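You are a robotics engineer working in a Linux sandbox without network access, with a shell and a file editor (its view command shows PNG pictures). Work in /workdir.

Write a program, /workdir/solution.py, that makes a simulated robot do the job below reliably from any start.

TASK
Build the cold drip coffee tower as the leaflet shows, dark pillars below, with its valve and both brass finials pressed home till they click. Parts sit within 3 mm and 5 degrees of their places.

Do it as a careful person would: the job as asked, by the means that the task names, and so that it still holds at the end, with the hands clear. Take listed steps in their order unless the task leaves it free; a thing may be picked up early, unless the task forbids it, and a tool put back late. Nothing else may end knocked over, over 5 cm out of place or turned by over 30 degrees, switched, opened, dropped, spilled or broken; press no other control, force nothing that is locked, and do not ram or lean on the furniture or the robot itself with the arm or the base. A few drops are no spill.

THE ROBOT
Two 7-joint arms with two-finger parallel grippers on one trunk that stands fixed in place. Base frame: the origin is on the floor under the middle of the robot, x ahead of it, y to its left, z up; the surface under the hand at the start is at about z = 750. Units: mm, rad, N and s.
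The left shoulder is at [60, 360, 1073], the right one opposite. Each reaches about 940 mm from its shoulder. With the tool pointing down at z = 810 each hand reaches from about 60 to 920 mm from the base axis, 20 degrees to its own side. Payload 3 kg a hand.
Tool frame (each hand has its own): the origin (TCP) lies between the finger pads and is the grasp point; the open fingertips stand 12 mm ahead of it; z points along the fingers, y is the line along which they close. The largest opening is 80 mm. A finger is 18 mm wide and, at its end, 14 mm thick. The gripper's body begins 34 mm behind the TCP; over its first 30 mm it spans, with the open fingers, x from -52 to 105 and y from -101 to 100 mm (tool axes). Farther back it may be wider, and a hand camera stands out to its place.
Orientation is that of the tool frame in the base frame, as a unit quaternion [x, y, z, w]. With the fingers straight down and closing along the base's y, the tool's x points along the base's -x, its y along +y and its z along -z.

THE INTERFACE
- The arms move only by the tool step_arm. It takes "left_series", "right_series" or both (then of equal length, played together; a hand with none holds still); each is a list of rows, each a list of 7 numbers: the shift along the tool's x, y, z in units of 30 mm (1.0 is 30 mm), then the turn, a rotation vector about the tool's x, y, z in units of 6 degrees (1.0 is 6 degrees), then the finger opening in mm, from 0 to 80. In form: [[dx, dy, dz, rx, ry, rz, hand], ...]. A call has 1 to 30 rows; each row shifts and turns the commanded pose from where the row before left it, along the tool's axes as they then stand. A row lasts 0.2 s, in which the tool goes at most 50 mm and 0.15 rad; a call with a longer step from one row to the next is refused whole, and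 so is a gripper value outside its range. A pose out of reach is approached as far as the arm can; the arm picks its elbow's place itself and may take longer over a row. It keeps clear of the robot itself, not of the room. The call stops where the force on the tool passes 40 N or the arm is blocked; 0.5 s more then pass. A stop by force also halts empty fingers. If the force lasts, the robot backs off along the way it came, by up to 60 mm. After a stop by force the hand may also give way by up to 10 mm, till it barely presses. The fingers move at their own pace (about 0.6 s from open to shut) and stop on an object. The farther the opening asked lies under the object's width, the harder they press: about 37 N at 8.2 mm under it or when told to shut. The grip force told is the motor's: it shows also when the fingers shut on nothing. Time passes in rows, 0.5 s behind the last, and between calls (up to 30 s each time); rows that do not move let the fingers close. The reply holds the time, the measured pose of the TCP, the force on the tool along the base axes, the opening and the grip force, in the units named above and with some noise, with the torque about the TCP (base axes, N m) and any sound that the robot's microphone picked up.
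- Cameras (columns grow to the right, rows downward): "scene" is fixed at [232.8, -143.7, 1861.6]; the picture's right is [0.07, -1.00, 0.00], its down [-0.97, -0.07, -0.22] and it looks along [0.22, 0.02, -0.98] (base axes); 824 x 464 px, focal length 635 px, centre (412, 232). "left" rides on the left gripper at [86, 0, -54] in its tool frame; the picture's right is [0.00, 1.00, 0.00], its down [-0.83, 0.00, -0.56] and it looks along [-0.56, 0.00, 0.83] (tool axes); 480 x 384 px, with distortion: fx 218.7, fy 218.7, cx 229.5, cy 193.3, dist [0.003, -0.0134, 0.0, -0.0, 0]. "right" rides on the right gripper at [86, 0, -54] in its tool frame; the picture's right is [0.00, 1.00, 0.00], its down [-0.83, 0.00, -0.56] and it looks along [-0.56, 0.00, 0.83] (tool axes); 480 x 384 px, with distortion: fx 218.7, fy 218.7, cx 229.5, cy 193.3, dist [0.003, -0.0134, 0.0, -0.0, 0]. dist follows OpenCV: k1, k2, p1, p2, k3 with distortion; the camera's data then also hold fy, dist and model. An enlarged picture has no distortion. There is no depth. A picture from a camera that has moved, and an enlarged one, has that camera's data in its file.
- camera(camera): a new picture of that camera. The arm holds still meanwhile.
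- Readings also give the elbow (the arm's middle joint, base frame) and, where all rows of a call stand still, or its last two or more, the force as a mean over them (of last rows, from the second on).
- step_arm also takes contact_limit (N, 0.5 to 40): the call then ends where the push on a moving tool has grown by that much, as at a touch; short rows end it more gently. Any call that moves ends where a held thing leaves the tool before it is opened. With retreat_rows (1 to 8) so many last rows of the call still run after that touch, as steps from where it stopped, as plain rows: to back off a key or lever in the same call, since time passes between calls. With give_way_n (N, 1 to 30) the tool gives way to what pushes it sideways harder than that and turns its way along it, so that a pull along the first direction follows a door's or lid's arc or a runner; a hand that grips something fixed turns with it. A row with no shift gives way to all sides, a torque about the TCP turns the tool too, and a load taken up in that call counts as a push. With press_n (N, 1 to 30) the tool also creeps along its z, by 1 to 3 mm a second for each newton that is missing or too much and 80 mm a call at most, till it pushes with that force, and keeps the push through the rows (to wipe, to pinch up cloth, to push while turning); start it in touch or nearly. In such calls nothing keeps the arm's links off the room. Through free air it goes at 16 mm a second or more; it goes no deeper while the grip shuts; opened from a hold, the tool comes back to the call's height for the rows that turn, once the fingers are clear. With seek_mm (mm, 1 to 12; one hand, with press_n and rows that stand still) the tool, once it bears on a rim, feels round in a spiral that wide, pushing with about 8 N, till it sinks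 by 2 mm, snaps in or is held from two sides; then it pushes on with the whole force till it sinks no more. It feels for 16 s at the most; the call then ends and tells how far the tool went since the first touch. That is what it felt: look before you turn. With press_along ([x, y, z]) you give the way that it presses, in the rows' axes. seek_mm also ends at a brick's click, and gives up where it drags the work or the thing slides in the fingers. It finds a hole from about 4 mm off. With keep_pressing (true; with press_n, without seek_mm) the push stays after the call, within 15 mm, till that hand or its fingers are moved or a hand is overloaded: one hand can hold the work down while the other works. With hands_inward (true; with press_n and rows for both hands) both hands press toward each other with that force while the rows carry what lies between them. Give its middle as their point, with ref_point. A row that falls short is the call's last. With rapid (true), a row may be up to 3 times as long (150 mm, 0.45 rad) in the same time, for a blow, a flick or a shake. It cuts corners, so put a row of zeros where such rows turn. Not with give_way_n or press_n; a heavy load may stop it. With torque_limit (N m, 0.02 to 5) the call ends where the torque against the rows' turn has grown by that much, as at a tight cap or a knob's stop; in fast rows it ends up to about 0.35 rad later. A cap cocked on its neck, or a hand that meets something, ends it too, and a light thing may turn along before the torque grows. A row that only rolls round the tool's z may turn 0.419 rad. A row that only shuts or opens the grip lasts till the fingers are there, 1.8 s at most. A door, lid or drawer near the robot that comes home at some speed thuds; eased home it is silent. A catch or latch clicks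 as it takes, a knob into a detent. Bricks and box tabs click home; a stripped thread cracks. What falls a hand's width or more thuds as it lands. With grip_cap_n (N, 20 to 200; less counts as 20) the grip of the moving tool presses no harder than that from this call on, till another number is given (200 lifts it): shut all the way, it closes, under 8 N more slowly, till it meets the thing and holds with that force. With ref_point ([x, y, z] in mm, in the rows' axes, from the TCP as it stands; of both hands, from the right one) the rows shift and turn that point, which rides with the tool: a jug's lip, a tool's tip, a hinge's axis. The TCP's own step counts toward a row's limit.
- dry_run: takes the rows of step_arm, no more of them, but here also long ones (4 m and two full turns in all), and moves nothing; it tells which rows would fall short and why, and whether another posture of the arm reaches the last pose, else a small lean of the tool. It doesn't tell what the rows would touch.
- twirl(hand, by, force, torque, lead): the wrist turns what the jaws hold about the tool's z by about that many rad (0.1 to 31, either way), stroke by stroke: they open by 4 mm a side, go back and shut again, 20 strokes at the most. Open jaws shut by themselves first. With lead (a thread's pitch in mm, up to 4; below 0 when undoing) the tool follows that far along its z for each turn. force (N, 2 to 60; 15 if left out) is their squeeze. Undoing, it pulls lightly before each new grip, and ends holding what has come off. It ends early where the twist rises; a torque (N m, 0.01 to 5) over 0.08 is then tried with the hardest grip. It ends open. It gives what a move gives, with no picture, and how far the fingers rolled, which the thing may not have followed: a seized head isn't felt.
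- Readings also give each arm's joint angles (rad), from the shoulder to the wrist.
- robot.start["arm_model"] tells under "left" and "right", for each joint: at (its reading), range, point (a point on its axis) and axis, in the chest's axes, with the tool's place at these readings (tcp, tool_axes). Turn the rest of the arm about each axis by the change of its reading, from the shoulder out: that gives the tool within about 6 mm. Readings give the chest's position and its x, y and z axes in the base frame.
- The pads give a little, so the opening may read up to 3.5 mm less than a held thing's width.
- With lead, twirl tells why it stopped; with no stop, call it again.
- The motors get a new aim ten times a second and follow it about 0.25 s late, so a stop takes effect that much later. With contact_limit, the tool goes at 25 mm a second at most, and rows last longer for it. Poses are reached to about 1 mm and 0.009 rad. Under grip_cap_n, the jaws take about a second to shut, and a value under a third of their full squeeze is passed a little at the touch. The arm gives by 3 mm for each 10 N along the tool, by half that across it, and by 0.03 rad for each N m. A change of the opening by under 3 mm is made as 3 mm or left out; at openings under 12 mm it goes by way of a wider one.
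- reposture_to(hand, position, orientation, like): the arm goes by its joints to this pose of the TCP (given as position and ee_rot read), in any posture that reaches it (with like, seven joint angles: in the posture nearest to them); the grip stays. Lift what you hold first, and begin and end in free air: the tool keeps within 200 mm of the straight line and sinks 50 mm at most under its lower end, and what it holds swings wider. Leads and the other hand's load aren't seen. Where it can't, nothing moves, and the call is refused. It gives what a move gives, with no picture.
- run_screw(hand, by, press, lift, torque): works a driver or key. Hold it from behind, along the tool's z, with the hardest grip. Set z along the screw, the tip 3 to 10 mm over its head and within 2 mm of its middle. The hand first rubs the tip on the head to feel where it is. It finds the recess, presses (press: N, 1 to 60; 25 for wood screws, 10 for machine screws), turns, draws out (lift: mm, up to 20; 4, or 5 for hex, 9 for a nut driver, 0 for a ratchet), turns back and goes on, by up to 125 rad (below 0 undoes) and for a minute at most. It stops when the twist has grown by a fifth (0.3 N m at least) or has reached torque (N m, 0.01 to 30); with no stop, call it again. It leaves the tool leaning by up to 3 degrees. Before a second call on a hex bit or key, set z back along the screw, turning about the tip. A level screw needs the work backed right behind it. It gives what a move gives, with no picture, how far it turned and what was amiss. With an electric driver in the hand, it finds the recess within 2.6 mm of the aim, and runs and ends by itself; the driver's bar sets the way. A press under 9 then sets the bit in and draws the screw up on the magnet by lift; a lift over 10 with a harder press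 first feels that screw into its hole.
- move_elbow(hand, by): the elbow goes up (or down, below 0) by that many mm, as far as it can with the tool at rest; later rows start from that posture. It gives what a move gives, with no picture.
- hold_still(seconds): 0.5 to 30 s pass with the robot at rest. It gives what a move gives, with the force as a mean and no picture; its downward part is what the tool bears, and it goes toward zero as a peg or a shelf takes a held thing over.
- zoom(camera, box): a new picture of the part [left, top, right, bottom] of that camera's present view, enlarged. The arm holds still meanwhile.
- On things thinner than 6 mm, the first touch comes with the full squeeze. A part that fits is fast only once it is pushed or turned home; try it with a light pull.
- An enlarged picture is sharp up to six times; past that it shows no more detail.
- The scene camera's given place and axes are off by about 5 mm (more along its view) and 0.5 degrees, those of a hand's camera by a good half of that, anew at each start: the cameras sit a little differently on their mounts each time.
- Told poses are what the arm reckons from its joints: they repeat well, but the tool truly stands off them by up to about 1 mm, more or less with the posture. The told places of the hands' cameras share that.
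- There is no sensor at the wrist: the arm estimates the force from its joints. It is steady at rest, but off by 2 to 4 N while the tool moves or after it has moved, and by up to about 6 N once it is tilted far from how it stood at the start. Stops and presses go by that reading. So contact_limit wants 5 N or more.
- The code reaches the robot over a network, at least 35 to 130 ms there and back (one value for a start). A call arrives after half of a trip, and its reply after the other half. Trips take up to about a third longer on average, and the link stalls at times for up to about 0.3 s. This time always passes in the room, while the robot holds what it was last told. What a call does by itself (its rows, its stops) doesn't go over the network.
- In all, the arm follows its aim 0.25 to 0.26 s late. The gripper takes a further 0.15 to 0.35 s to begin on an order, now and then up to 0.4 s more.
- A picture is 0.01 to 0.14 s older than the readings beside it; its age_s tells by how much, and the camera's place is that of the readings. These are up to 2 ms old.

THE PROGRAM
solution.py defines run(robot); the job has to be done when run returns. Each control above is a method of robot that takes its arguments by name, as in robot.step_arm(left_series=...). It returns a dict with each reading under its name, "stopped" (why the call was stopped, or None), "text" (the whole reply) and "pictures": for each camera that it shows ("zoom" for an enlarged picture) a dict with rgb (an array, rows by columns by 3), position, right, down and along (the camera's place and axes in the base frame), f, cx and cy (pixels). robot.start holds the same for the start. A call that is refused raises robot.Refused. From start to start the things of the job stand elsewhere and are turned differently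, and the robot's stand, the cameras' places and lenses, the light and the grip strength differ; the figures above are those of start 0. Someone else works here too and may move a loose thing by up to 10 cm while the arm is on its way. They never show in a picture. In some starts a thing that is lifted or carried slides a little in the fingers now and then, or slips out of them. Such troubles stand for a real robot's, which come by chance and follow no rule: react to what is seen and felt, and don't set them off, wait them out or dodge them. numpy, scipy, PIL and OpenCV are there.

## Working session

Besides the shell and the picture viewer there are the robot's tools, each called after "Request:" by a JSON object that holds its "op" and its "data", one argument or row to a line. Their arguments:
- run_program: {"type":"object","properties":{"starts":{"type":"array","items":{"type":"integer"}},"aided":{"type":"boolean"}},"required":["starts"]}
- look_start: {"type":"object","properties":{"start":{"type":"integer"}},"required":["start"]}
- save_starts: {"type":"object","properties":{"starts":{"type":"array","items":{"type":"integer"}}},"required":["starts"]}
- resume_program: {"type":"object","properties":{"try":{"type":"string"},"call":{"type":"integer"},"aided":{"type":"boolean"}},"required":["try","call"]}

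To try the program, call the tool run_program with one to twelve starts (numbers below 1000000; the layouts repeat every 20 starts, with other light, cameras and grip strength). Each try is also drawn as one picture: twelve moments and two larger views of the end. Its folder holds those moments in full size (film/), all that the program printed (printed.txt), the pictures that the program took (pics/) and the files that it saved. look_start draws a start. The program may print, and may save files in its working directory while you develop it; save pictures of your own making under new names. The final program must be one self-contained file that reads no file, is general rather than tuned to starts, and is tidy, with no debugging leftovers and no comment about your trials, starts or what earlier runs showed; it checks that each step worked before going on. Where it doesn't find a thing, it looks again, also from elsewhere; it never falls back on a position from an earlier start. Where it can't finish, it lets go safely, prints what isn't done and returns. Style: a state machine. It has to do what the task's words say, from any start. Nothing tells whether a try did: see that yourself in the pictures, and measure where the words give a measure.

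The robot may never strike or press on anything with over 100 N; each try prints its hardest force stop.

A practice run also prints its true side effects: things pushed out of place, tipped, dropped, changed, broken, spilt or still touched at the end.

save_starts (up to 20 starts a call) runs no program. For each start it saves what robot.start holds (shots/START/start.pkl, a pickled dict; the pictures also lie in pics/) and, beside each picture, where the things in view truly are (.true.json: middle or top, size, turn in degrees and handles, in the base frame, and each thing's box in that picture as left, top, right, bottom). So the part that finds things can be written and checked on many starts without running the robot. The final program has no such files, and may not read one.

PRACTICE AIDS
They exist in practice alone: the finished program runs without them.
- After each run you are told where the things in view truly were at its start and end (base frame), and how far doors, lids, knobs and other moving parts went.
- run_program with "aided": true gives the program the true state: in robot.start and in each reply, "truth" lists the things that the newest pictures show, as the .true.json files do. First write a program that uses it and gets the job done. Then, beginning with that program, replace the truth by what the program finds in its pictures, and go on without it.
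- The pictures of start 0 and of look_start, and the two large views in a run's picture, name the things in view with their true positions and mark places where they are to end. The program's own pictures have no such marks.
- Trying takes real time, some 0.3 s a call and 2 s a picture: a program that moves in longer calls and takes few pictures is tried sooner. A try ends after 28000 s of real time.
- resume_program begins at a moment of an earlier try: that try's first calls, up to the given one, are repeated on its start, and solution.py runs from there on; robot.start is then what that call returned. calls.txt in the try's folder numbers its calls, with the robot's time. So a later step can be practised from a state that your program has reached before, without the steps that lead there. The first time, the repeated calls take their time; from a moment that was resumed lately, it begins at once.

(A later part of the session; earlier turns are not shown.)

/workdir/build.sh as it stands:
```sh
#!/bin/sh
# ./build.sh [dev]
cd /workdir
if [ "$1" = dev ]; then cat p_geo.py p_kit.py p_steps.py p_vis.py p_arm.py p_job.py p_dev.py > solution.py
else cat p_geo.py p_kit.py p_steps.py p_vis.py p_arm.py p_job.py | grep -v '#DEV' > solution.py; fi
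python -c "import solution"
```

```bash
cd /workdir && sed -n 1,360p p_job.py
```

```text
# --------------------------------------------------------------------------
# The job
# --------------------------------------------------------------------------

TABLE = 750.0
WORKPLACES = np.array([(500.0, 270.0, TABLE), (500.0, -270.0, TABLE)])
STATIONS = (170, 0, 1090), (170, 35, 1090), (170, -35, 1090), (80, 0, 1110)  # mm back, degrees round, height
CALIBRATION_VIEWS = (0, 0, 270), (-60, 0, 190), (-60, 20, 190), (0, 20, 190), (50, 0, 190), (0, -15, 210)
SPARE_PLACES = (-150, 0, 0), (-180, 30, 0), (-180, -30, 0)  # on the bare table between the trays
HEADINGS = np.radians([0, -30, 30, -60, 60, -90, 90, -120, 120])

# How far a pose may be from the expected one: three shifts (mm) and three turns (rad).
STANDING = np.array([9, 9, 0.7, 0.003, 0.003, 0.1])
LEVEL = np.array([9, 9, 9, 0.02, 0.02, 0.1])
ANYHOW = np.array([9, 9, 5, 0.08, 0.08, 0.1])
GUIDED = np.array([2, 2, 0.1, 0.003, 0.003, 0.001])
HELD = np.array([0.5, 0.3, 0.7, 0.01, 0.03, 0.01])
SLID = np.array([3, 0.3, 5, 0.1, 0.2, 0.03])
SEATED = np.array([1.5, 1.5, 2, 0.03, 0.03, 0.02])
FAINT, GOOD_FIT, LIKELY, SURE = 0.42, 0.55, 0.6, 0.7
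FAIR_COST = 15  # of two like parts the farther goes first, unless its plan costs more
MOST_SETBACKS, MOST_CARRIES = 20, 2


class State(Enum):
    SURVEY = auto()
    CALIBRATE = auto()
    PLAN = auto()
    INSPECT = auto()
    APPROACH = auto()
    GRASP = auto()
    CARRY = auto()
    SIGHT = auto()
    INSERT = auto()
    PRESS = auto()
    RELEASE = auto()
    TAMP = auto()
    CHECK = auto()
    RECOVER = auto()
    SET_DOWN = auto()
    GIVE_UP = auto()
    FINISH = auto()
    DONE = auto()


# Where the job goes on when a move of a state is stopped, unless that is RECOVER.
AFTER_HALT = {State.RELEASE: State.RELEASE, State.TAMP: State.CHECK, State.CHECK: State.CHECK}


class Plan(NamedTuple):
    """How a part is moved: the tool's pose that takes it, its pose in the tool frame, and the tool's last pose.

    rest is the part's last pose if that is on the table, and None if it is in its seat."""
    cost: float
    hand: Hand
    opening: float
    tool: np.ndarray
    grip: np.ndarray
    end: np.ndarray
    rest: np.ndarray = None


def crowding(gap):
    """The cost of passing so near to something."""
    return 0.6 * max(0, 12 - gap) + 30 * (gap < 3)


def hazard(tool, points):
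    """The cost of the gripper's body being near to the points or to the table."""
    return crowding(min(clearance(tool, BODY, points), lowest(tool, BODY_CORNERS) - TABLE - 2))


def alike(one, other):
    way = inverse(one) @ other
    return np.linalg.norm(way[:3, 3]) < 12 and np.linalg.norm(turn_of(way)) < 0.14


def cheapest(plans):
    return min(filter(None, plans), key=lambda plan: plan.cost, default=None)


class Job:
    """The state machine. Each state is the method of that name, and returns the next state."""

    def __init__(self, robot):
        self.robot = robot
        self.hands = Hand(robot, "left"), Hand(robot, "right")
        self.hand = self.hands[0]
        self.loose, self.built = [], []
        self.part = self.chosen = self.grip = self.seat = self.home = self.gap = None
        self.lead = np.array([600.0, 0.0, TABLE])
        self.calibrated = False
        self.setbacks, self.carries = 0, 0
        self.failed, self.missed, self.bumps = [], [], []

    def run(self):
        state = State.SURVEY
        while state is not State.DONE:
            try:
                state = getattr(self, state.name.lower())()
            except (Halted, self.robot.Refused) as trouble:
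                ending = {State.GIVE_UP: State.FINISH, State.FINISH: State.DONE}.get(state)
                state = ending or self.setback(f"a move was stopped ({trouble})", AFTER_HALT.get(state, State.RECOVER))

    def setback(self, what, then):
        print(f"Step {len(self.built) + 1}: {what}.")
        log('SETBACK', what)  #DEV
        self.setbacks += 1
        return then if self.setbacks <= MOST_SETBACKS else State.GIVE_UP

    @property
    def step(self):
        return STEPS[len(self.built)]

    @property
    def board(self):
        """The uppermost board of the tower."""
        return [part for part in self.built if part.kind in BOARDS][-1]

    def others(self, part):
        """The things that may hide this part."""
        near = [(p.shape, p.pose) for p in self.loose + self.built
                if p is not part and np.linalg.norm((p.middle - part.middle)[:2]) < 130]
        if self.grip is not None and part is not self.part:
            near.append((self.part.shape, self.hand.pose @ self.grip))
        return near + [self.hand.fingers()]

    def level(self):
        """The height over which things pass clear of the parts on the table."""
        return max([TABLE + 120] + [part.bulk[:, 2].max() for part in self.loose + self.built]) + 20

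    def nominal(self, step):
        """Where a step's part belongs, reckoned from the uppermost board."""
        return self.board.pose @ frame((step.x, 0, step.z - STEPS[self.built.index(self.board)].z))

    def holding(self):
        return self.grip is not None and self.hand.width > self.hand.opening + 3

    def park(self, hand):
        rest = frame((410, hand.sign * 470, 1150), attitude(0))
        if np.linalg.norm(hand.pose[:3, 3] - rest[:3, 3]) > 20:
            hand.travel(rest, self.level())

    def use(self, hand):
        """Gets the other hand out of this one's way."""
        for other in self.hands:
            if other is not hand:
                self.hand = other
                self.park(other)
        self.hand = hand
        hand.unwind(self.level())

    # Finding the parts

    def stations(self):
        """Rounds of places to look from, each with its hand, the spot that it looks at and how far round it."""
        spots = [] if self.lead is None else [[(self.lead, 160)]]
        spots.append([(spot, 330) for spot in WORKPLACES])
        for back, yaw, height in STATIONS:
            for together in spots:
                yield [self.station(spot, back, np.radians(yaw), height) + (spot, reach) for spot, reach in together]

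    def station(self, spot, back, yaw, height):
        tool = frame((max(250, spot[0] - back * np.cos(yaw)), spot[1] - back * np.sin(yaw), height), attitude(yaw))
        return self.hands[int(tool[1, 3] < 0)], tool

    def stances(self, kind):
        """Sets of the poses in which a part may rest over the origin; one that was missed may have fallen over."""
        yield [frame(UP * kind.rest, turn) for turn in (yaws(*range(0, 180, 5)) if kind in BOARDS else yaws(0))]
        if kind.side_hold and any(part.kind is kind for part in self.missed):
            for lying in map(kind.shape.on_side, (0, -9, 9)):
                yield [frame(UP * kind.rest, turn) @ lying for turn in yaws(*range(0, 360, 6))]

    def sightings(self, view, kinds, spot, reach):
        """What may be parts of these kinds round a spot, each with its merit."""
        grain = view.grain(spot)
        maps = {cell: edge_maps(view, cell / 50 / grain) for cell in (80, 160)}
        for kind in kinds:
            cell = 160 if kind in BOARDS else 80
            cells = [place for place in grid(reach, cell) + spot if 210 < place[0] < 850]
            for stances in self.stances(kind):
                for merit, pose in scan(view, kind.shape, stances, cells, cell, maps[cell]):
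                    part = Part(kind, pose)
                    doubts = sum(np.linalg.norm(part.place - missed.place) < 12 for missed in self.missed[1:])
                    if not any(known.hides(part, view.eye) for known in self.loose + self.built):
                        yield merit - 0.1 * doubts, part

    def sort_out(self, sightings, wanted, least):
        """The best sightings that don't stand in one another's place, no more of a kind than are wanted."""
        found, wanted = [], list(wanted)
        for merit, part in sorted(sightings, key=lambda sighting: -sighting[0]):
            if merit > least and part.kind in wanted and not any(map(part.clashes, found + self.loose + self.built)):
                found.append(part)
                wanted.remove(part.kind)
                log('  found', part.kind.name, merit, part.place)  #DEV
        return found

    # Planning a move

    def hover_height(self):
        """How far over its seat a part is held while the camera sights the seat."""
        return self.step.depth + (40 if self.step.kind in (deck, cover) else 30)

    def over_seat(self, seat, grip, aim, height):
        """The tool's pose that holds the part so far over its seat, heading as near to the aim as the part allows."""
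        tool = shifted(seat, UP * height) @ inverse(grip)
        spin = wrapped(aim - heading(tool))
        if self.step.kind is deck:
            spin = np.pi * round(spin / np.pi)
        return shifted(seat, UP * height) @ frame(turn=UP * spin) @ inverse(grip)

    def grasps(self, part):
        """The ways to take a part that stands: a cost, and the tool's pose."""
        kind = part.kind
        if kind is deck:
            spots = [((end * kind.aside, 0, kind.hold), side * np.pi / 2) for end in (-1, 1) for side in (-1, 1)]
        else:
            spots = [(UP * kind.hold, yaw - yaw_of(part.pose)) for yaw in np.radians(np.arange(-90, 91, 15))]
        for place, yaw in spots:
            for lean in np.radians([0, 10, 15, 20, 25, -10]):
                dip = max(0, 9 * abs(np.sin(lean)) - FINGERTIP * (1 - np.cos(lean)))
                tool = part.pose @ frame(place + UP * dip, attitude(yaw, lean))
                outward = np.linalg.norm(tool[:3, 3] - self.built[0].place) / 100
                yield abs(heading(tool)) + 12 * abs(lean) + outward, tool

    def side_grasps(self, part, holds, turns, leans):
        """The ways to take a lying part across, with room under the palm and over what the fingers have met."""
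        axis, bulk = part.pose[:3, 2], part.bulk
        for hold, turn, lean in product(holds, np.radians(turns), np.radians(leans)):
            point = part.place + axis * hold
            tool = frame(point, attitude(np.arctan2(axis[1], axis[0]) + turn, lean))
            tool = tool @ frame(UP * min(0, carry(inverse(tool), bulk)[:, 2].min() - PALM - 3))
            bumps = [lowest(bump, FINGER_CORNERS) - 1 for bump in self.bumps
                     if np.linalg.norm((bump - tool)[:2, 3]) < 15 and abs(bump[:3, 1] @ tool[:3, 1]) > 0.9]
            tool = shifted(tool, UP * max(0, max([bulk[:, 2].min(), *bumps]) + 2 - lowest(tool, FINGER_CORNERS)))
            bite = point[2] - lowest(tool, FINGER_CORNERS)
            if bite > 1.5 + 4 * abs(lean):
                yield abs(lean) + max(0, 7 - bite), tool

    def trespass(self, tool):
        """The cost of the gripper's body reaching back beyond the trays, where other things stand."""
        return max(0, carry(tool, BODY_CORNERS)[:, 0].max() - self.built[0].place[0] - 20) / 10

    def choose(self, part, grasps, ends):
        """The best plan for moving a part by one of the grasps to one of the tool poses that ends gives, or None."""
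        near = np.concatenate([p.bulk[::2] for p in self.loose + self.built if p is not self.part])
        level, best = self.level(), None
        for cost, tool in sorted(grasps, key=lambda grasp: grasp[0]):
            if best and cost > best.cost:
                break
            grip = inverse(tool) @ part.pose
            hands = [hand for hand in self.hands if hand.serves(tool, raised(tool, level, part.kind.hold))]
            if not hands:
                continue
            tight, opening = min((extra + crowding(clearance(tool, finger_blocks(opening), near)), opening)
                                 for extra, opening in ((0, min(80, part.kind.width + 20)), (1.5, part.kind.width + 9)))
            cost += tight + hazard(tool, near) + self.trespass(tool)
            for hand, end in product(hands, ends(grip)):
                total = cost + max(0, np.linalg.norm(tool[:3, 3] - hand.shoulder) - 500) / 100 + 0.3 * abs(heading(end))
                total += sum(2 + 2 * (plan.hand is hand) for plan in self.failed if alike(plan.tool, tool))
                above = raised(shifted(end, UP * self.hover_height()), level, part.kind.hold)
                if (not best or total < best.cost) and hand.serves(end, above):
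                    best = cheapest([best, Plan(total + hazard(end, near), hand, opening, tool, grip, end)])
        return best

    def plan_to(self, part, seat):
        """The best plan for bringing a part upright to a seat; one that lies is taken with the wrist leaning."""
        leans = tilt_of(part.pose) - np.array([58, 52, 46, 40, 34, 22, 10])
        leaning = self.side_grasps(part, [part.kind.side_hold], [0], leans[(-12 < leans) & (leans < 57)])
        return self.choose(part, leaning if part.lies else self.grasps(part),
                           lambda grip: [self.over_seat(seat, grip, aim, 0) for aim in HEADINGS])

    def spare_places(self):
        places = np.add((self.built[0].place[0], self.gap, TABLE), SPARE_PLACES)
        return [place for place in places
                if all(np.linalg.norm((p.middle - place)[:2]) > 90 for p in self.loose if p is not self.part)]

    def plan_righting(self, part):
        """The best plan for a lying part. Those that click go to their seat; the others are first stood up."""
        if self.step.clicks:
            return self.plan_to(part, self.nominal(self.step))
        plan = cheapest(self.plan_to(part, frame(place)) for place in self.spare_places())
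        return plan and plan._replace(rest=plan.end @ plan.grip)

    def plan_turning(self, part):
        """The best plan for laying a lying part down elsewhere and turned, with the cost of righting it there."""
        holds, turns = [part.kind.side_hold], [0, 180]
        if part.kind in (dark, pale):
            holds = np.linspace(5, part.kind.side_hold + 4, 4)
        elif part.kind is finial:
            holds, turns = [FINIAL.length / 2], [0, 90, 180, 270]
        grasps = list(self.side_grasps(part, holds, turns, [0, 15, 30]))
        lying, plans = part.shape.on_side(0), []
        for place, turn in product(self.spare_places(), yaws(*range(0, 360, 30))):
            rest = frame(place, turn) @ lying
            then = self.plan_righting(Part(part.kind, rest))
            first = then and self.choose(part, grasps, lambda grip: [rest @ inverse(grip)])
            plans.append(first and first._replace(cost=first.cost + then.cost + 2, rest=rest))
        return cheapest(plans)

    def plan_for(self, part):
        if not part.lies:
            return self.plan_to(part, self.nominal(self.step))
        plan = self.plan_righting(part)
        return plan if plan and plan.cost < 5 else cheapest([plan, self.plan_turning(part)])

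    # Looking at the work

    def lose(self, part, what):
        """Forgets where a part was, so that it is looked for again."""
        self.lead, self.grip = np.array([*part.middle[:2], TABLE]), None
        self.missed.append(part)
        self.loose = [p for p in self.loose if p is not part]
        self.hand.go(shifted(self.hand.aim, UP * 30), pace=8, contact_limit=10)
        self.hand.opening = 80.0
        return self.setback(what, State.SURVEY)

    def miss(self):
        self.failed.append(self.chosen)
        return self.lose(self.part, f"the {self.part.kind.name} is not where it was")

    def sight_loose(self, part):
        """Sees how a loose part rests; returns the view, or None if the part isn't there."""
        shape, others = part.shape, self.others(part)
        view = self.hand.look(part.bulk, 20)
        turns = yaws(-6, -3, 0, 3, 6, 174, 177, 180, 183, 186) if part.lies else yaws(-3, 0, 3)
        pose, fit = match(view, shape, shape.turned(part.pose, turns), 20, STANDING, others)
        first = fit  #DEV
        if fit < 0.75:
            anyhow, better = match_tilted(view, shape, pose, ANYHOW, others)
            if better > max(fit + 0.1, LIKELY):
                pose, fit = anyhow, better
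        log('hover' if part is self.part else ' near ' + part.kind.name, fit, carry(pose, shape.middle) - part.middle, first, tilt_of(pose)); show(view, shape, pose, others)  #DEV
        if fit < GOOD_FIT:
            return None
        part.seen_at(pose)
        return view

    def sight_held(self):
        """Sees how the part sits in the fingers; tells whether it was seen."""
        hand, part = self.hand, self.part
        part.pose, axes, fingers = hand.pose @ self.grip, hand.pose[:3, :3], [hand.fingers()]
        view = hand.look(part.bulk, 10)
        pose, fit = settle([view], part.shape, part.pose, HELD, fingers, axes=axes)
        if fit < 0.72:
            for turn in np.radians(np.arange(-16, 17, 4)):
                start = hand.pose @ frame(turn=(0, turn, 0)) @ self.grip
                start = locate(view, part.shape, [start], grid(8, 0.7, axes.T[::2]) + 4 * axes[:, 2], 0.7, fingers)
                slid, better = settle([view], part.shape, start, SLID, fingers, axes=axes, prior=part.pose)
                if better > fit + 0.05:
                    pose, fit = slid, better
        log('held', fit, (pose[:3, 3] - part.place) @ axes, np.degrees(turn_of(pose @ inverse(part.pose))) @ axes, hand.width); show(view, part.shape, pose, fingers)  #DEV
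        if fit > GOOD_FIT:
            part.pose, self.grip = pose, inverse(hand.pose) @ pose
        return fit > GOOD_FIT

    def sight_tower(self):
        """Sees where the tower stands now; returns how far it had moved, or None if it isn't seen."""
```

```bash
cd /workdir && sed -n 361,700p p_job.py; cat p_dev.py
```

```text
        board, hand = self.board, self.hand
        others = self.others(board)
        view = hand.look(board.bulk, 8)
        pose, fit = match(view, board.shape, [board.pose], 6, STANDING, others)
        if fit < GOOD_FIT:
            hand.move(shifted(hand.aim, UP * 80), pace=20)
            view = hand.look(board.bulk, 110)
            pose, fit = match(view, board.shape, board.shape.turned(board.pose, yaws(*range(-45, 46, 5))), 110, STANDING)
        log('board', fit, pose[:3, 3] - board.place, np.degrees(yaw_of(pose) - yaw_of(board.pose))); show(view, board.shape, pose, others)  #DEV
        if fit < GOOD_FIT:
            return None
        moved, distance = pose @ inverse(board.pose), np.linalg.norm(pose[:3, 3] - board.place)
        for part in self.built:
            part.pose = moved @ part.pose
        return distance

    def sight_seat(self):
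        """The seat of the held part, from the parts that guide it."""
        step, seat, spots = self.step, self.nominal(self.step), []
        for guide in (self.built[index] for index in step.guides):
            bulk, others = guide.bulk, self.others(guide)
            view = self.hand.look(bulk[bulk[:, 2] > seat[2, 3] - 20], 6)
            pose, fit = settle([view], guide.shape, guide.pose, GUIDED, others, reaches=(1.5, 1.0, 0.6, 0.6))
            log('guide', fit, pose[:3, 3] - guide.place, pose[:3, 3] - self.nominal(STEPS[self.built.index(guide)])[:3, 3]); show(view, guide.shape, pose, others)  #DEV
            if fit > GOOD_FIT:
                guide.pose = pose
            spots.append(carry(guide.pose, UP * (seat[2, 3] + step.depth - guide.place[2])))
        if spots:
            seat[:2, 3] = np.mean(spots, 0)[:2]
        if step.kind is deck:
            way = spots[0] - spots[1]
            seat = frame(seat[:3, 3], UP * np.arctan2(way[1], way[0]))
        return seat

    def off_seat(self):
        """Where the held part is, reckoned from its seat."""
        return (self.hand.pose @ self.grip)[:3, 3] - self.seat[:3, 3]

    # States

    def survey(self):
        wanted = [step.kind for step in STEPS[len(self.built):]] if self.built else [foot]
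        for part in self.loose:
            wanted.remove(part.kind)
        sightings = []
        for count, together in enumerate(self.stations()):
            for hand, tool, spot, reach in together:
                if hand.reaches(tool):
                    self.use(hand)
                    hand.travel(tool, self.level())
                    sightings += self.sightings(hand.panorama(), set(wanted), spot, reach)
            found = self.sort_out(sightings, wanted, SURE if count < 2 else LIKELY)
            if len(found) == len(wanted):
                break
        else:
            found = self.sort_out(sightings, wanted, FAINT)
        self.built += [part for part in found if part.kind is foot]
        self.loose += [part for part in found if part.kind is not foot]
        self.lead = None
        if self.gap is None and self.loose:
            sides = np.sort([part.place[1] for part in self.loose])
            self.gap = sides[np.diff(sides).argmax():][:2].mean()
        if not self.built or self.calibrated and all(part.kind is not self.step.kind for part in self.loose):
            print(f"The {self.step.kind.name} is not to be found.")
            return State.GIVE_UP
        return State.PLAN if self.calibrated else State.CALIBRATE

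    def calibrate(self):
        base = self.built[0]
        for hand in self.hands:
            self.use(hand)
            views, seen, hand.mount = [], [], np.eye(4)
            for yaw, lean, away in CALIBRATION_VIEWS:
                turn = frame(turn=attitude(hand.sign * np.radians(yaw), np.radians(lean)))
                camera = turn @ hand.camera
                tool = shifted(turn, base.place + UP * 15 - away * camera[:3, 2] - camera[:3, 3])
                if hand.reaches(tool):
                    hand.travel(tool, 0 if views else TABLE + 240)
                    views.append(hand.look(base.bulk, 15))
                    pose, fit = match_deep(views[-1], FOOT, FOOT.turned(base.pose, yaws(-2, 0, 2)), LEVEL)
                    log('  view', fit, pose[:3, 3] - base.place)  #DEV
                    if fit < GOOD_FIT:
                        return self.lose(self.built.pop(), "the foot is not where it was")
                    seen.append(pose)
            if len(views) < 2:
                print("The foot is out of reach.")
                return State.GIVE_UP
            base.pose, hand.mount, fit = calibrate(views, FOOT, seen, TABLE)
            log(hand.side, len(views), fit, base.place, hand.mount[:3, 3], np.degrees(turn_of(hand.mount)))  #DEV
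            if fit < GOOD_FIT:
                return self.setback("the pictures of the foot don't agree", State.CALIBRATE)
        self.calibrated, self.setbacks = True, 0
        return State.PLAN

    def plan(self):
        if len(self.built) == len(STEPS):
            return State.FINISH
        parts = [part for part in self.loose if part.kind is self.step.kind]
        if not parts:
            return State.SURVEY
        options = []
        for self.part in sorted(parts, key=lambda part: 0.3 * part.place[1] - part.place[0] - 2 * part.place[2]):
            plan = self.plan_for(self.part)
            if plan:
                options.append((max(plan.cost, FAIR_COST), self.part, plan))
        if not options:
            print(f"The {self.step.kind.name} is out of reach.")
            return State.GIVE_UP
        _, self.part, self.chosen = min(options, key=itemgetter(0))
        return State.INSPECT

    def inspect(self):
        """Looks down on the part and on what stands close to the gripper's way, and plans again."""
        self.use(self.chosen.hand)
        hand, part = self.hand, self.part
        tool, hand.opening = self.chosen.tool, self.chosen.opening
        hand.travel(raised(shifted(tool, UP * 70), self.level()), self.level())
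        for other in self.loose:
            if other is not part and clearance(tool, [*BODY, *finger_blocks(hand.opening)], other.bulk) < 20:
                self.sight_loose(other)
        if not self.sight_loose(part):
            return self.miss()
        self.chosen = self.plan_for(part)
        self.chosen and log('==', self.part.kind.name, self.chosen.hand.side, np.degrees(heading(self.part.pose @ inverse(self.chosen.grip))), 180 - tilt_of(self.chosen.grip), np.degrees(heading(self.chosen.end)), *([] if self.chosen.cost < 9 and not part.lies else ['cost', self.chosen.cost, self.chosen.end[:3, 3]]))  #DEV
        return State.APPROACH if self.chosen else State.PLAN

    def approach(self):
        self.use(self.chosen.hand)
        hand, part, ungrip = self.hand, self.part, inverse(self.chosen.grip)
        hand.opening = self.chosen.opening
        hand.descend(shifted(part.pose @ ungrip, UP * 70), self.level())
        far = self.sight_loose(part)
        if not far:
            return self.miss()
        if np.linalg.norm(turn_of(part.pose @ ungrip @ inverse(self.chosen.tool))) > 0.2:
            return self.setback(f"the {part.kind.name} does not rest as it seemed to", State.RECOVER)
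        hand.move(shifted(part.pose @ ungrip, UP * 25), pace=8, contact_limit=10)
        views, others = [far, hand.look(part.bulk, 8)], self.others(part)[:-1]
        hand.settle_aim()
        resting, fit = settle(views, part.shape, part.pose, STANDING, others)
        anyhow, better = settle(views, part.shape, part.pose, ANYHOW, others, reaches=(4, 2.5, 1.5, 1.0, 0.6, 0.6))
        log('both', fit, resting[:3, 3] - part.place, better, anyhow[:3, 3] - part.place, tilt_of(anyhow))  #DEV
        if max(fit, better) < GOOD_FIT:
            return self.miss()
        part.seen_at(anyhow if better > fit + 0.05 else resting)
        return State.GRASP

    def grasp(self):
        hand, part = self.hand, self.part
        tool = part.pose @ inverse(self.chosen.grip)
        if hand.go(tool, pace=2.5 if part.lies else 4, contact_limit=8):
            log('touch', hand.pose[:3, 3] - tool[:3, 3])  #DEV
            short = hand.pose[2, 3] - tool[2, 3]
            if short < 14:
                self.bumps.append(hand.pose)
            if short > (2 if part.lies else 4):
                return self.setback(f"the fingers don't get down to the {part.kind.name}", State.RECOVER)
            hand.move(shifted(hand.aim, UP * 1.5))
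        view = hand.look(part.bulk, 6)
        pose, fit = settle([view], part.shape, part.pose, STANDING, self.others(part))
        log('low', fit, pose[:3, 3] - part.place, 'err', (inverse(hand.pose) @ pose @ inverse(self.chosen.grip))[:3, 3]); show(view, part.shape, pose)  #DEV
        if fit < GOOD_FIT - 0.1:
            return self.lose(part, f"the {part.kind.name} is not between the fingers")
        part.pose = pose
        hand.grip(part.kind.width - 10)
        self.grip, self.home, self.carries = inverse(hand.pose) @ part.pose, part.pose, 0
        self.grip[1, 3] = self.chosen.grip[1, 3]
        log('width', hand.width, part.kind.width, hand.force)  #DEV
        if not self.holding():
            hand.grip(self.chosen.opening)
            return self.lose(part, f"the fingers missed the {part.kind.name}")
        self.loose.remove(part)
        return State.CARRY

    def carry(self):
        hand = self.hand
        self.carries += 1
        if self.carries > MOST_CARRIES:
            self.failed.append(self.chosen)
            return State.SET_DOWN
        hand.move(shifted(hand.aim, UP * 25), pace=8)
        if not self.holding():
            return State.RECOVER
        if self.chosen.rest is not None:
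            self.home = self.chosen.rest
            return State.SET_DOWN
        hover = self.over_seat(self.nominal(self.step), self.grip, heading(self.chosen.end), self.hover_height())
        hand.travel(hover, self.level(), self.part.kind.hold)
        return State.SIGHT

    def sight(self):
        if not self.holding():
            return State.RECOVER
        if not self.sight_held():
            return self.setback(f"the {self.part.kind.name} is not clearly seen in the fingers", State.CARRY)
        moved = self.sight_tower()
        if moved is None or moved > 8:
            return self.setback("the tower is not where it was", State.CARRY)
        self.seat = self.sight_seat()
        return State.INSERT

    def insert(self):
        """Lowers the part; where it lands on the rim of its seat, tries a little to each side in turn."""
        hand, step = self.hand, self.step
        seated, bias = self.over_seat(self.seat, self.grip, heading(hand.aim), 0), np.zeros(3)
        hand.clicked = False
        for height, pace in ((9, 8), (5, 3), (2.5, 3)):
            hand.move(shifted(seated, UP * (step.depth + height) + bias), pace=pace)
            bias += 0.7 * (UP * (step.depth + height) - self.off_seat())
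        for aside in (np.zeros(3), *circle(1.3, 0, 9)[0][::2], *circle(2.5, 0, 9)[0][1::2]):
            if aside.any():
                hand.move(shifted(hand.aim, UP * 4), shifted(seated, UP * (step.depth + 2.5) + bias + aside), pace=3)
            stopped = hand.go(shifted(seated, UP * (step.depth - 5) + bias + aside), pace=1.2, contact_limit=7)
            log(' rim', aside[:2], self.off_seat(), hand.force, 'STOP' if stopped else '')  #DEV
            if not self.holding():
                return State.RECOVER
            if self.off_seat()[2] < step.depth - 3:
                self.seat = shifted(self.seat, aside)
                break
        else:
            return self.setback(f"the {step.kind.name} does not enter its seat", State.CARRY)
        for height, pace in ((min(3, step.depth - 5), 2.5), (-3, 1.0)):
            stopped = stopped or hand.go(shifted(seated, UP * height + bias + aside), pace=pace, contact_limit=7)
            log(' at', height, self.off_seat(), hand.force, 'STOP' if stopped else '')  #DEV
        if not self.holding():
            return State.RECOVER
        return State.PRESS if step.clicks or self.off_seat()[2] > 2.5 else State.RELEASE

    def press(self):
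        hand, step = self.hand, self.step
        for force in (16, 22, 30) if step.clicks else (10,):
            hand.press(force)
            log(' pressed', force, self.off_seat(), hand.force, hand.clicked)  #DEV
            if step.clicks and hand.clicked:
                break
        if self.off_seat()[2] > (7 if step.clicks else 4) and not hand.clicked:
            return self.setback(f"the {step.kind.name} does not go home", State.CARRY)
        hand.go(shifted(hand.aim, -self.off_seat() * [1, 1, 0]), pace=1)
        log(' centred', self.off_seat(), hand.force)  #DEV
        return State.RELEASE

    def release(self):
        hand = self.hand
        self.grip, self.part.pose = None, self.seat
        hand.grip(self.part.kind.width + 12)
        hand.go(shifted(hand.aim, UP * 20), pace=6)
        hand.settle_aim()
        hand.move(shifted(hand.aim, UP * 25), pace=15)
        return State.TAMP if self.step.clicks and not hand.clicked else State.CHECK

    def tamp(self):
        """Pushes a part that hasn't clicked yet with the tips of the shut fingers."""
        hand, part = self.hand, self.part
        touch = frame((*part.place[:2], part.bulk[:, 2].max() + FINGERTIP), attitude(heading(hand.aim)))
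        hand.move(shifted(touch, UP * 25), pace=8)
        hand.grip(0)
        hand.go(touch, pace=2, contact_limit=7)
        hand.press(30)
        if not hand.clicked:
            hand.go(shifted(hand.aim, -UP * 45 * GIVE), pace=1)
            hand.aim = hand.pose
        log(' tamped', hand.pose[:3, 3] - touch[:3, 3], hand.force, hand.clicked)  #DEV
        hand.go(shifted(touch, UP * 30), pace=6)
        hand.grip(50)
        if not hand.clicked:
            print(f"The {part.kind.name} was pressed hard, but no click was heard.")
        return State.CHECK

    def check(self):
        hand, part, seen = self.hand, self.part, None
        for rise, turn in ((0, 0), (30, 0), (0, 0.5)):
            if rise or turn:
                hand.move(shifted(hand.aim, UP * rise) @ frame(turn=UP * turn), pace=15)
            view, others = hand.look(part.bulk, 8), self.others(part)
            pose, fit = settle([view], part.shape, self.seat, SEATED, others)
            off = pose[:3, 3] - self.seat[:3, 3]
            log('check', fit, off, tilt_of(pose)); show(view, part.shape, pose, others)  #DEV
            if fit > GOOD_FIT and np.abs(off).max() < 2.5 and tilt_of(pose) < 4:
                part.pose = frame((*pose[:2, 3], self.seat[2, 3]), UP * yaw_of(pose))
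                break
            seen = pose if fit > GOOD_FIT else seen
        else:
            if not (self.step.clicks and hand.clicked):
                if seen is None:
                    return self.lose(part, f"the {part.kind.name} is not in its seat")
                part.pose = seen
                self.loose.append(part)
                return self.setback(f"the {part.kind.name} sits askew", State.PLAN)
        self.built.append(part)
        self.part, self.setbacks = None, 0
        self.failed, self.missed, self.bumps = [], [], []
        return State.PLAN

    def recover(self):
        hand = self.hand
        if self.grip is None:
            hand.go(shifted(hand.aim, UP * 30), pace=8, contact_limit=10)
            self.failed += [self.chosen] if self.part else []
            return State.PLAN if self.calibrated else State.SURVEY
        hand.grip(hand.opening)
        if self.holding():
            return State.CARRY
        self.part.pose = hand.pose @ self.grip
        return self.lose(self.part, f"the {self.part.kind.name} slipped out of the fingers")

    def set_down(self):
        """Sets the held part down on the table, so that it can be taken in another way."""
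        hand, part = self.hand, self.part
        tool = self.home @ inverse(self.grip)
        hand.descend(shifted(tool, UP * 20), self.level(), part.kind.hold)
        hand.go(shifted(tool, -UP * 4), pace=1.5, contact_limit=6)
        if not self.holding():
            return State.RECOVER
        log('set down', (hand.pose - tool)[:3, 3], hand.force)  #DEV
        part.pose, self.grip = self.home, None
        self.loose.append(part)
        hand.grip(self.chosen.opening)
        hand.move(shifted(hand.aim, UP * 45), pace=8)
        self.setbacks += 1
        return State.PLAN if self.setbacks <= MOST_SETBACKS else State.GIVE_UP

    def give_up(self):
        if self.holding():
            self.set_down()
        return State.FINISH

    def finish(self):
        left = [step.kind.name for step in STEPS[len(self.built):]]
        print("Not done: " + ", ".join(left) + "." if left else "The tower is built.")
        for hand in self.hands:
            self.park(hand)
        return State.DONE


def run(robot):
    Job(robot).run()


# DEV
np.set_printoptions(precision=2, suppress=True, linewidth=200)
_n = [0, 0]
_j = {'left': np.zeros(2), 'right': np.zeros(2)}
import pickle, os
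_f = open('log.txt' if os.getcwd() != '/workdir' else os.devnull, 'w')
def log(*a):
    print('[%d]' % _n[1], *[('%.2f' % x if isinstance(x, float) else x) for x in a], flush=True, file=_f)
def show(view, shape, pose, others=()):
    im = view.rgb.astype('u1')[..., ::-1].copy()
    p, t, _, w, _ = shape.outline(pose, view.eye, max(.8, 5 * view.grain(pose[:3, 3])), others)
    for (u, v), k in zip(view.project(p), w):
        if -9 < u < 3000 and -9 < v < 3000: cv2.circle(im, (int(u * 16), int(v * 16)), 12, (0, 255, 0) if k > .9 else (255, 0, 255), -1, cv2.LINE_AA, 4)
    cv2.putText(im, str(_n[1]), (3, 14), 0, .5, (0, 0, 255), 1)
    cv2.imwrite('o%03d.jpg' % _n[1], im)
class Counter:
    def __init__(s, r): s.r = r; s.start = r.start; s.Refused = r.Refused
    def __getattr__(s, k):
        def f(**a):
            _n[1] += 1
            r = getattr(s.r, k)(**a)
            for l in r['text'].split('\n'):
                if any(w in l.lower() for w in ('sound', 'click', 'heard', 'thud', 'press', 'seek', 'short', 'left the', 'slip', 'slid')) or (r['stopped'] and l.startswith('stopped') and 'as much as' not in l): log('   TEXT', l[:300], [r.get(k[:-6] + 'position') for k in a if k.endswith('_series')])
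            for sd in ('left', 'right'):
                if sd + '_joint angles' in r: _j[sd] = np.maximum(_j[sd], np.abs(r[sd + '_joint angles'])[[0, 2]])
            return r
        return f
KINDS_ = {k.name: k for k in [s.kind for s in STEPS]}
_plan = Job.plan
def _dump(self):
    pickle.dump(dict(gap=self.gap, start={k: v for k, v in self.hands[0].robot.start.items() if k != 'truth'}, hands=[(h.aim, h.opening, h.mount) for h in self.hands], loose=[(p.kind.name, p.pose) for p in self.loose], built=[(p.kind.name, p.pose) for p in self.built]), open('st%03d.pkl' % _n[1], 'wb'))
    log('joints', _j['left'], _j['right']); _j.update(left=np.zeros(2), right=np.zeros(2))
    return _plan(self)
Job.plan = _dump
_pan = Hand.panorama
def _panorama(self):
    v = _pan(self); cv2.imwrite('pan%03d.jpg' % _n[1], v.rgb[::-1, ::-1, ::-1].astype('u1')); return v
Hand.panorama = _panorama
def resumed(robot):
    c = Counter(robot)
    path = open('/workdir/resume.txt').read().strip()
    d = pickle.load(open(path, 'rb')); _n[1] = int(path[-7:-4])
    c.start = d['start']; job = Job(c)
    for h, v in zip(job.hands, d['hands']):
        h.aim, h.opening, h.mount = v; h.pose = h.aim
    job.loose, job.built = ([Part(KINDS_[n], p) for n, p in d[k]] for k in ('loose', 'built'))
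    job.calibrated = True; job.gap = d.get('gap', job.built[0].place[1])
    def once():
        del job.survey
        return State.PLAN
    job.survey = once
    return job
def run(robot):
    if 'arm_model' in robot.start and robot.start['t'] == 0:
        return Job(Counter(robot)).run()
    resumed(robot).run()
if os.path.exists('/workdir/hook.py'):
    exec(open('/workdir/hook.py').read())
```

```bash
cd /workdir && ls hook.py 2>/dev/null; ./build.sh dev && echo built && cat sm.py
```

```text
built
# summary of logs: python sm.py runs/020_*
import sys,re,numpy as np
for r in sys.argv[1:]:
    L=open(r+'/log.txt').read().split('\n'); name=''; fits={}; out=[]
    for l in L:
        w=l.split()
        if len(w)<2: continue
        n=[float(x) for x in re.findall(r'-?\d+\.\d*',l)]
        if w[1]=='==':
            name=w[-5] if w[-5]!='pillar' else w[2]
            if abs(n[1])>1: out.append(f'{w[0]} {name} {w[-4]} lean {n[1]:.0f} yaw {n[0]:.0f}/{n[2]:.0f}')
        elif w[1] in ('hover','both','low','held','board','guide','check'):
            fits.setdefault(w[1],[]).append((n[0],name))
            if w[1]=='held' and (max(map(abs,n[1:4]))>1.5 or max(map(abs,n[4:7]))>2): out.append(name+' '+l)
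            if w[1]=='check' and (max(map(abs,n[1:4]))>1.6 or n[4]>1.5): out.append(name+' '+l)
        elif w[1]=='rim' and (n[0] or n[1]): out.append(name+' '+l)
        elif w[1] in('SETBACK','touch') and 'was stopped' not in l or (w[1]=='TEXT' and 'snap' not in l): out.append(name+' '+l[:130])
    print(r,'snaps',sum('heard: snap' in l for l in L),'| worst:',' '.join(f'{k} {min(v)[0]:.2f}({min(v)[1]})' for k,v in fits.items()))
    for o in out[:int(__import__('os').environ.get('N',14))]: print('    ',re.sub(r' +',' ',o))
```

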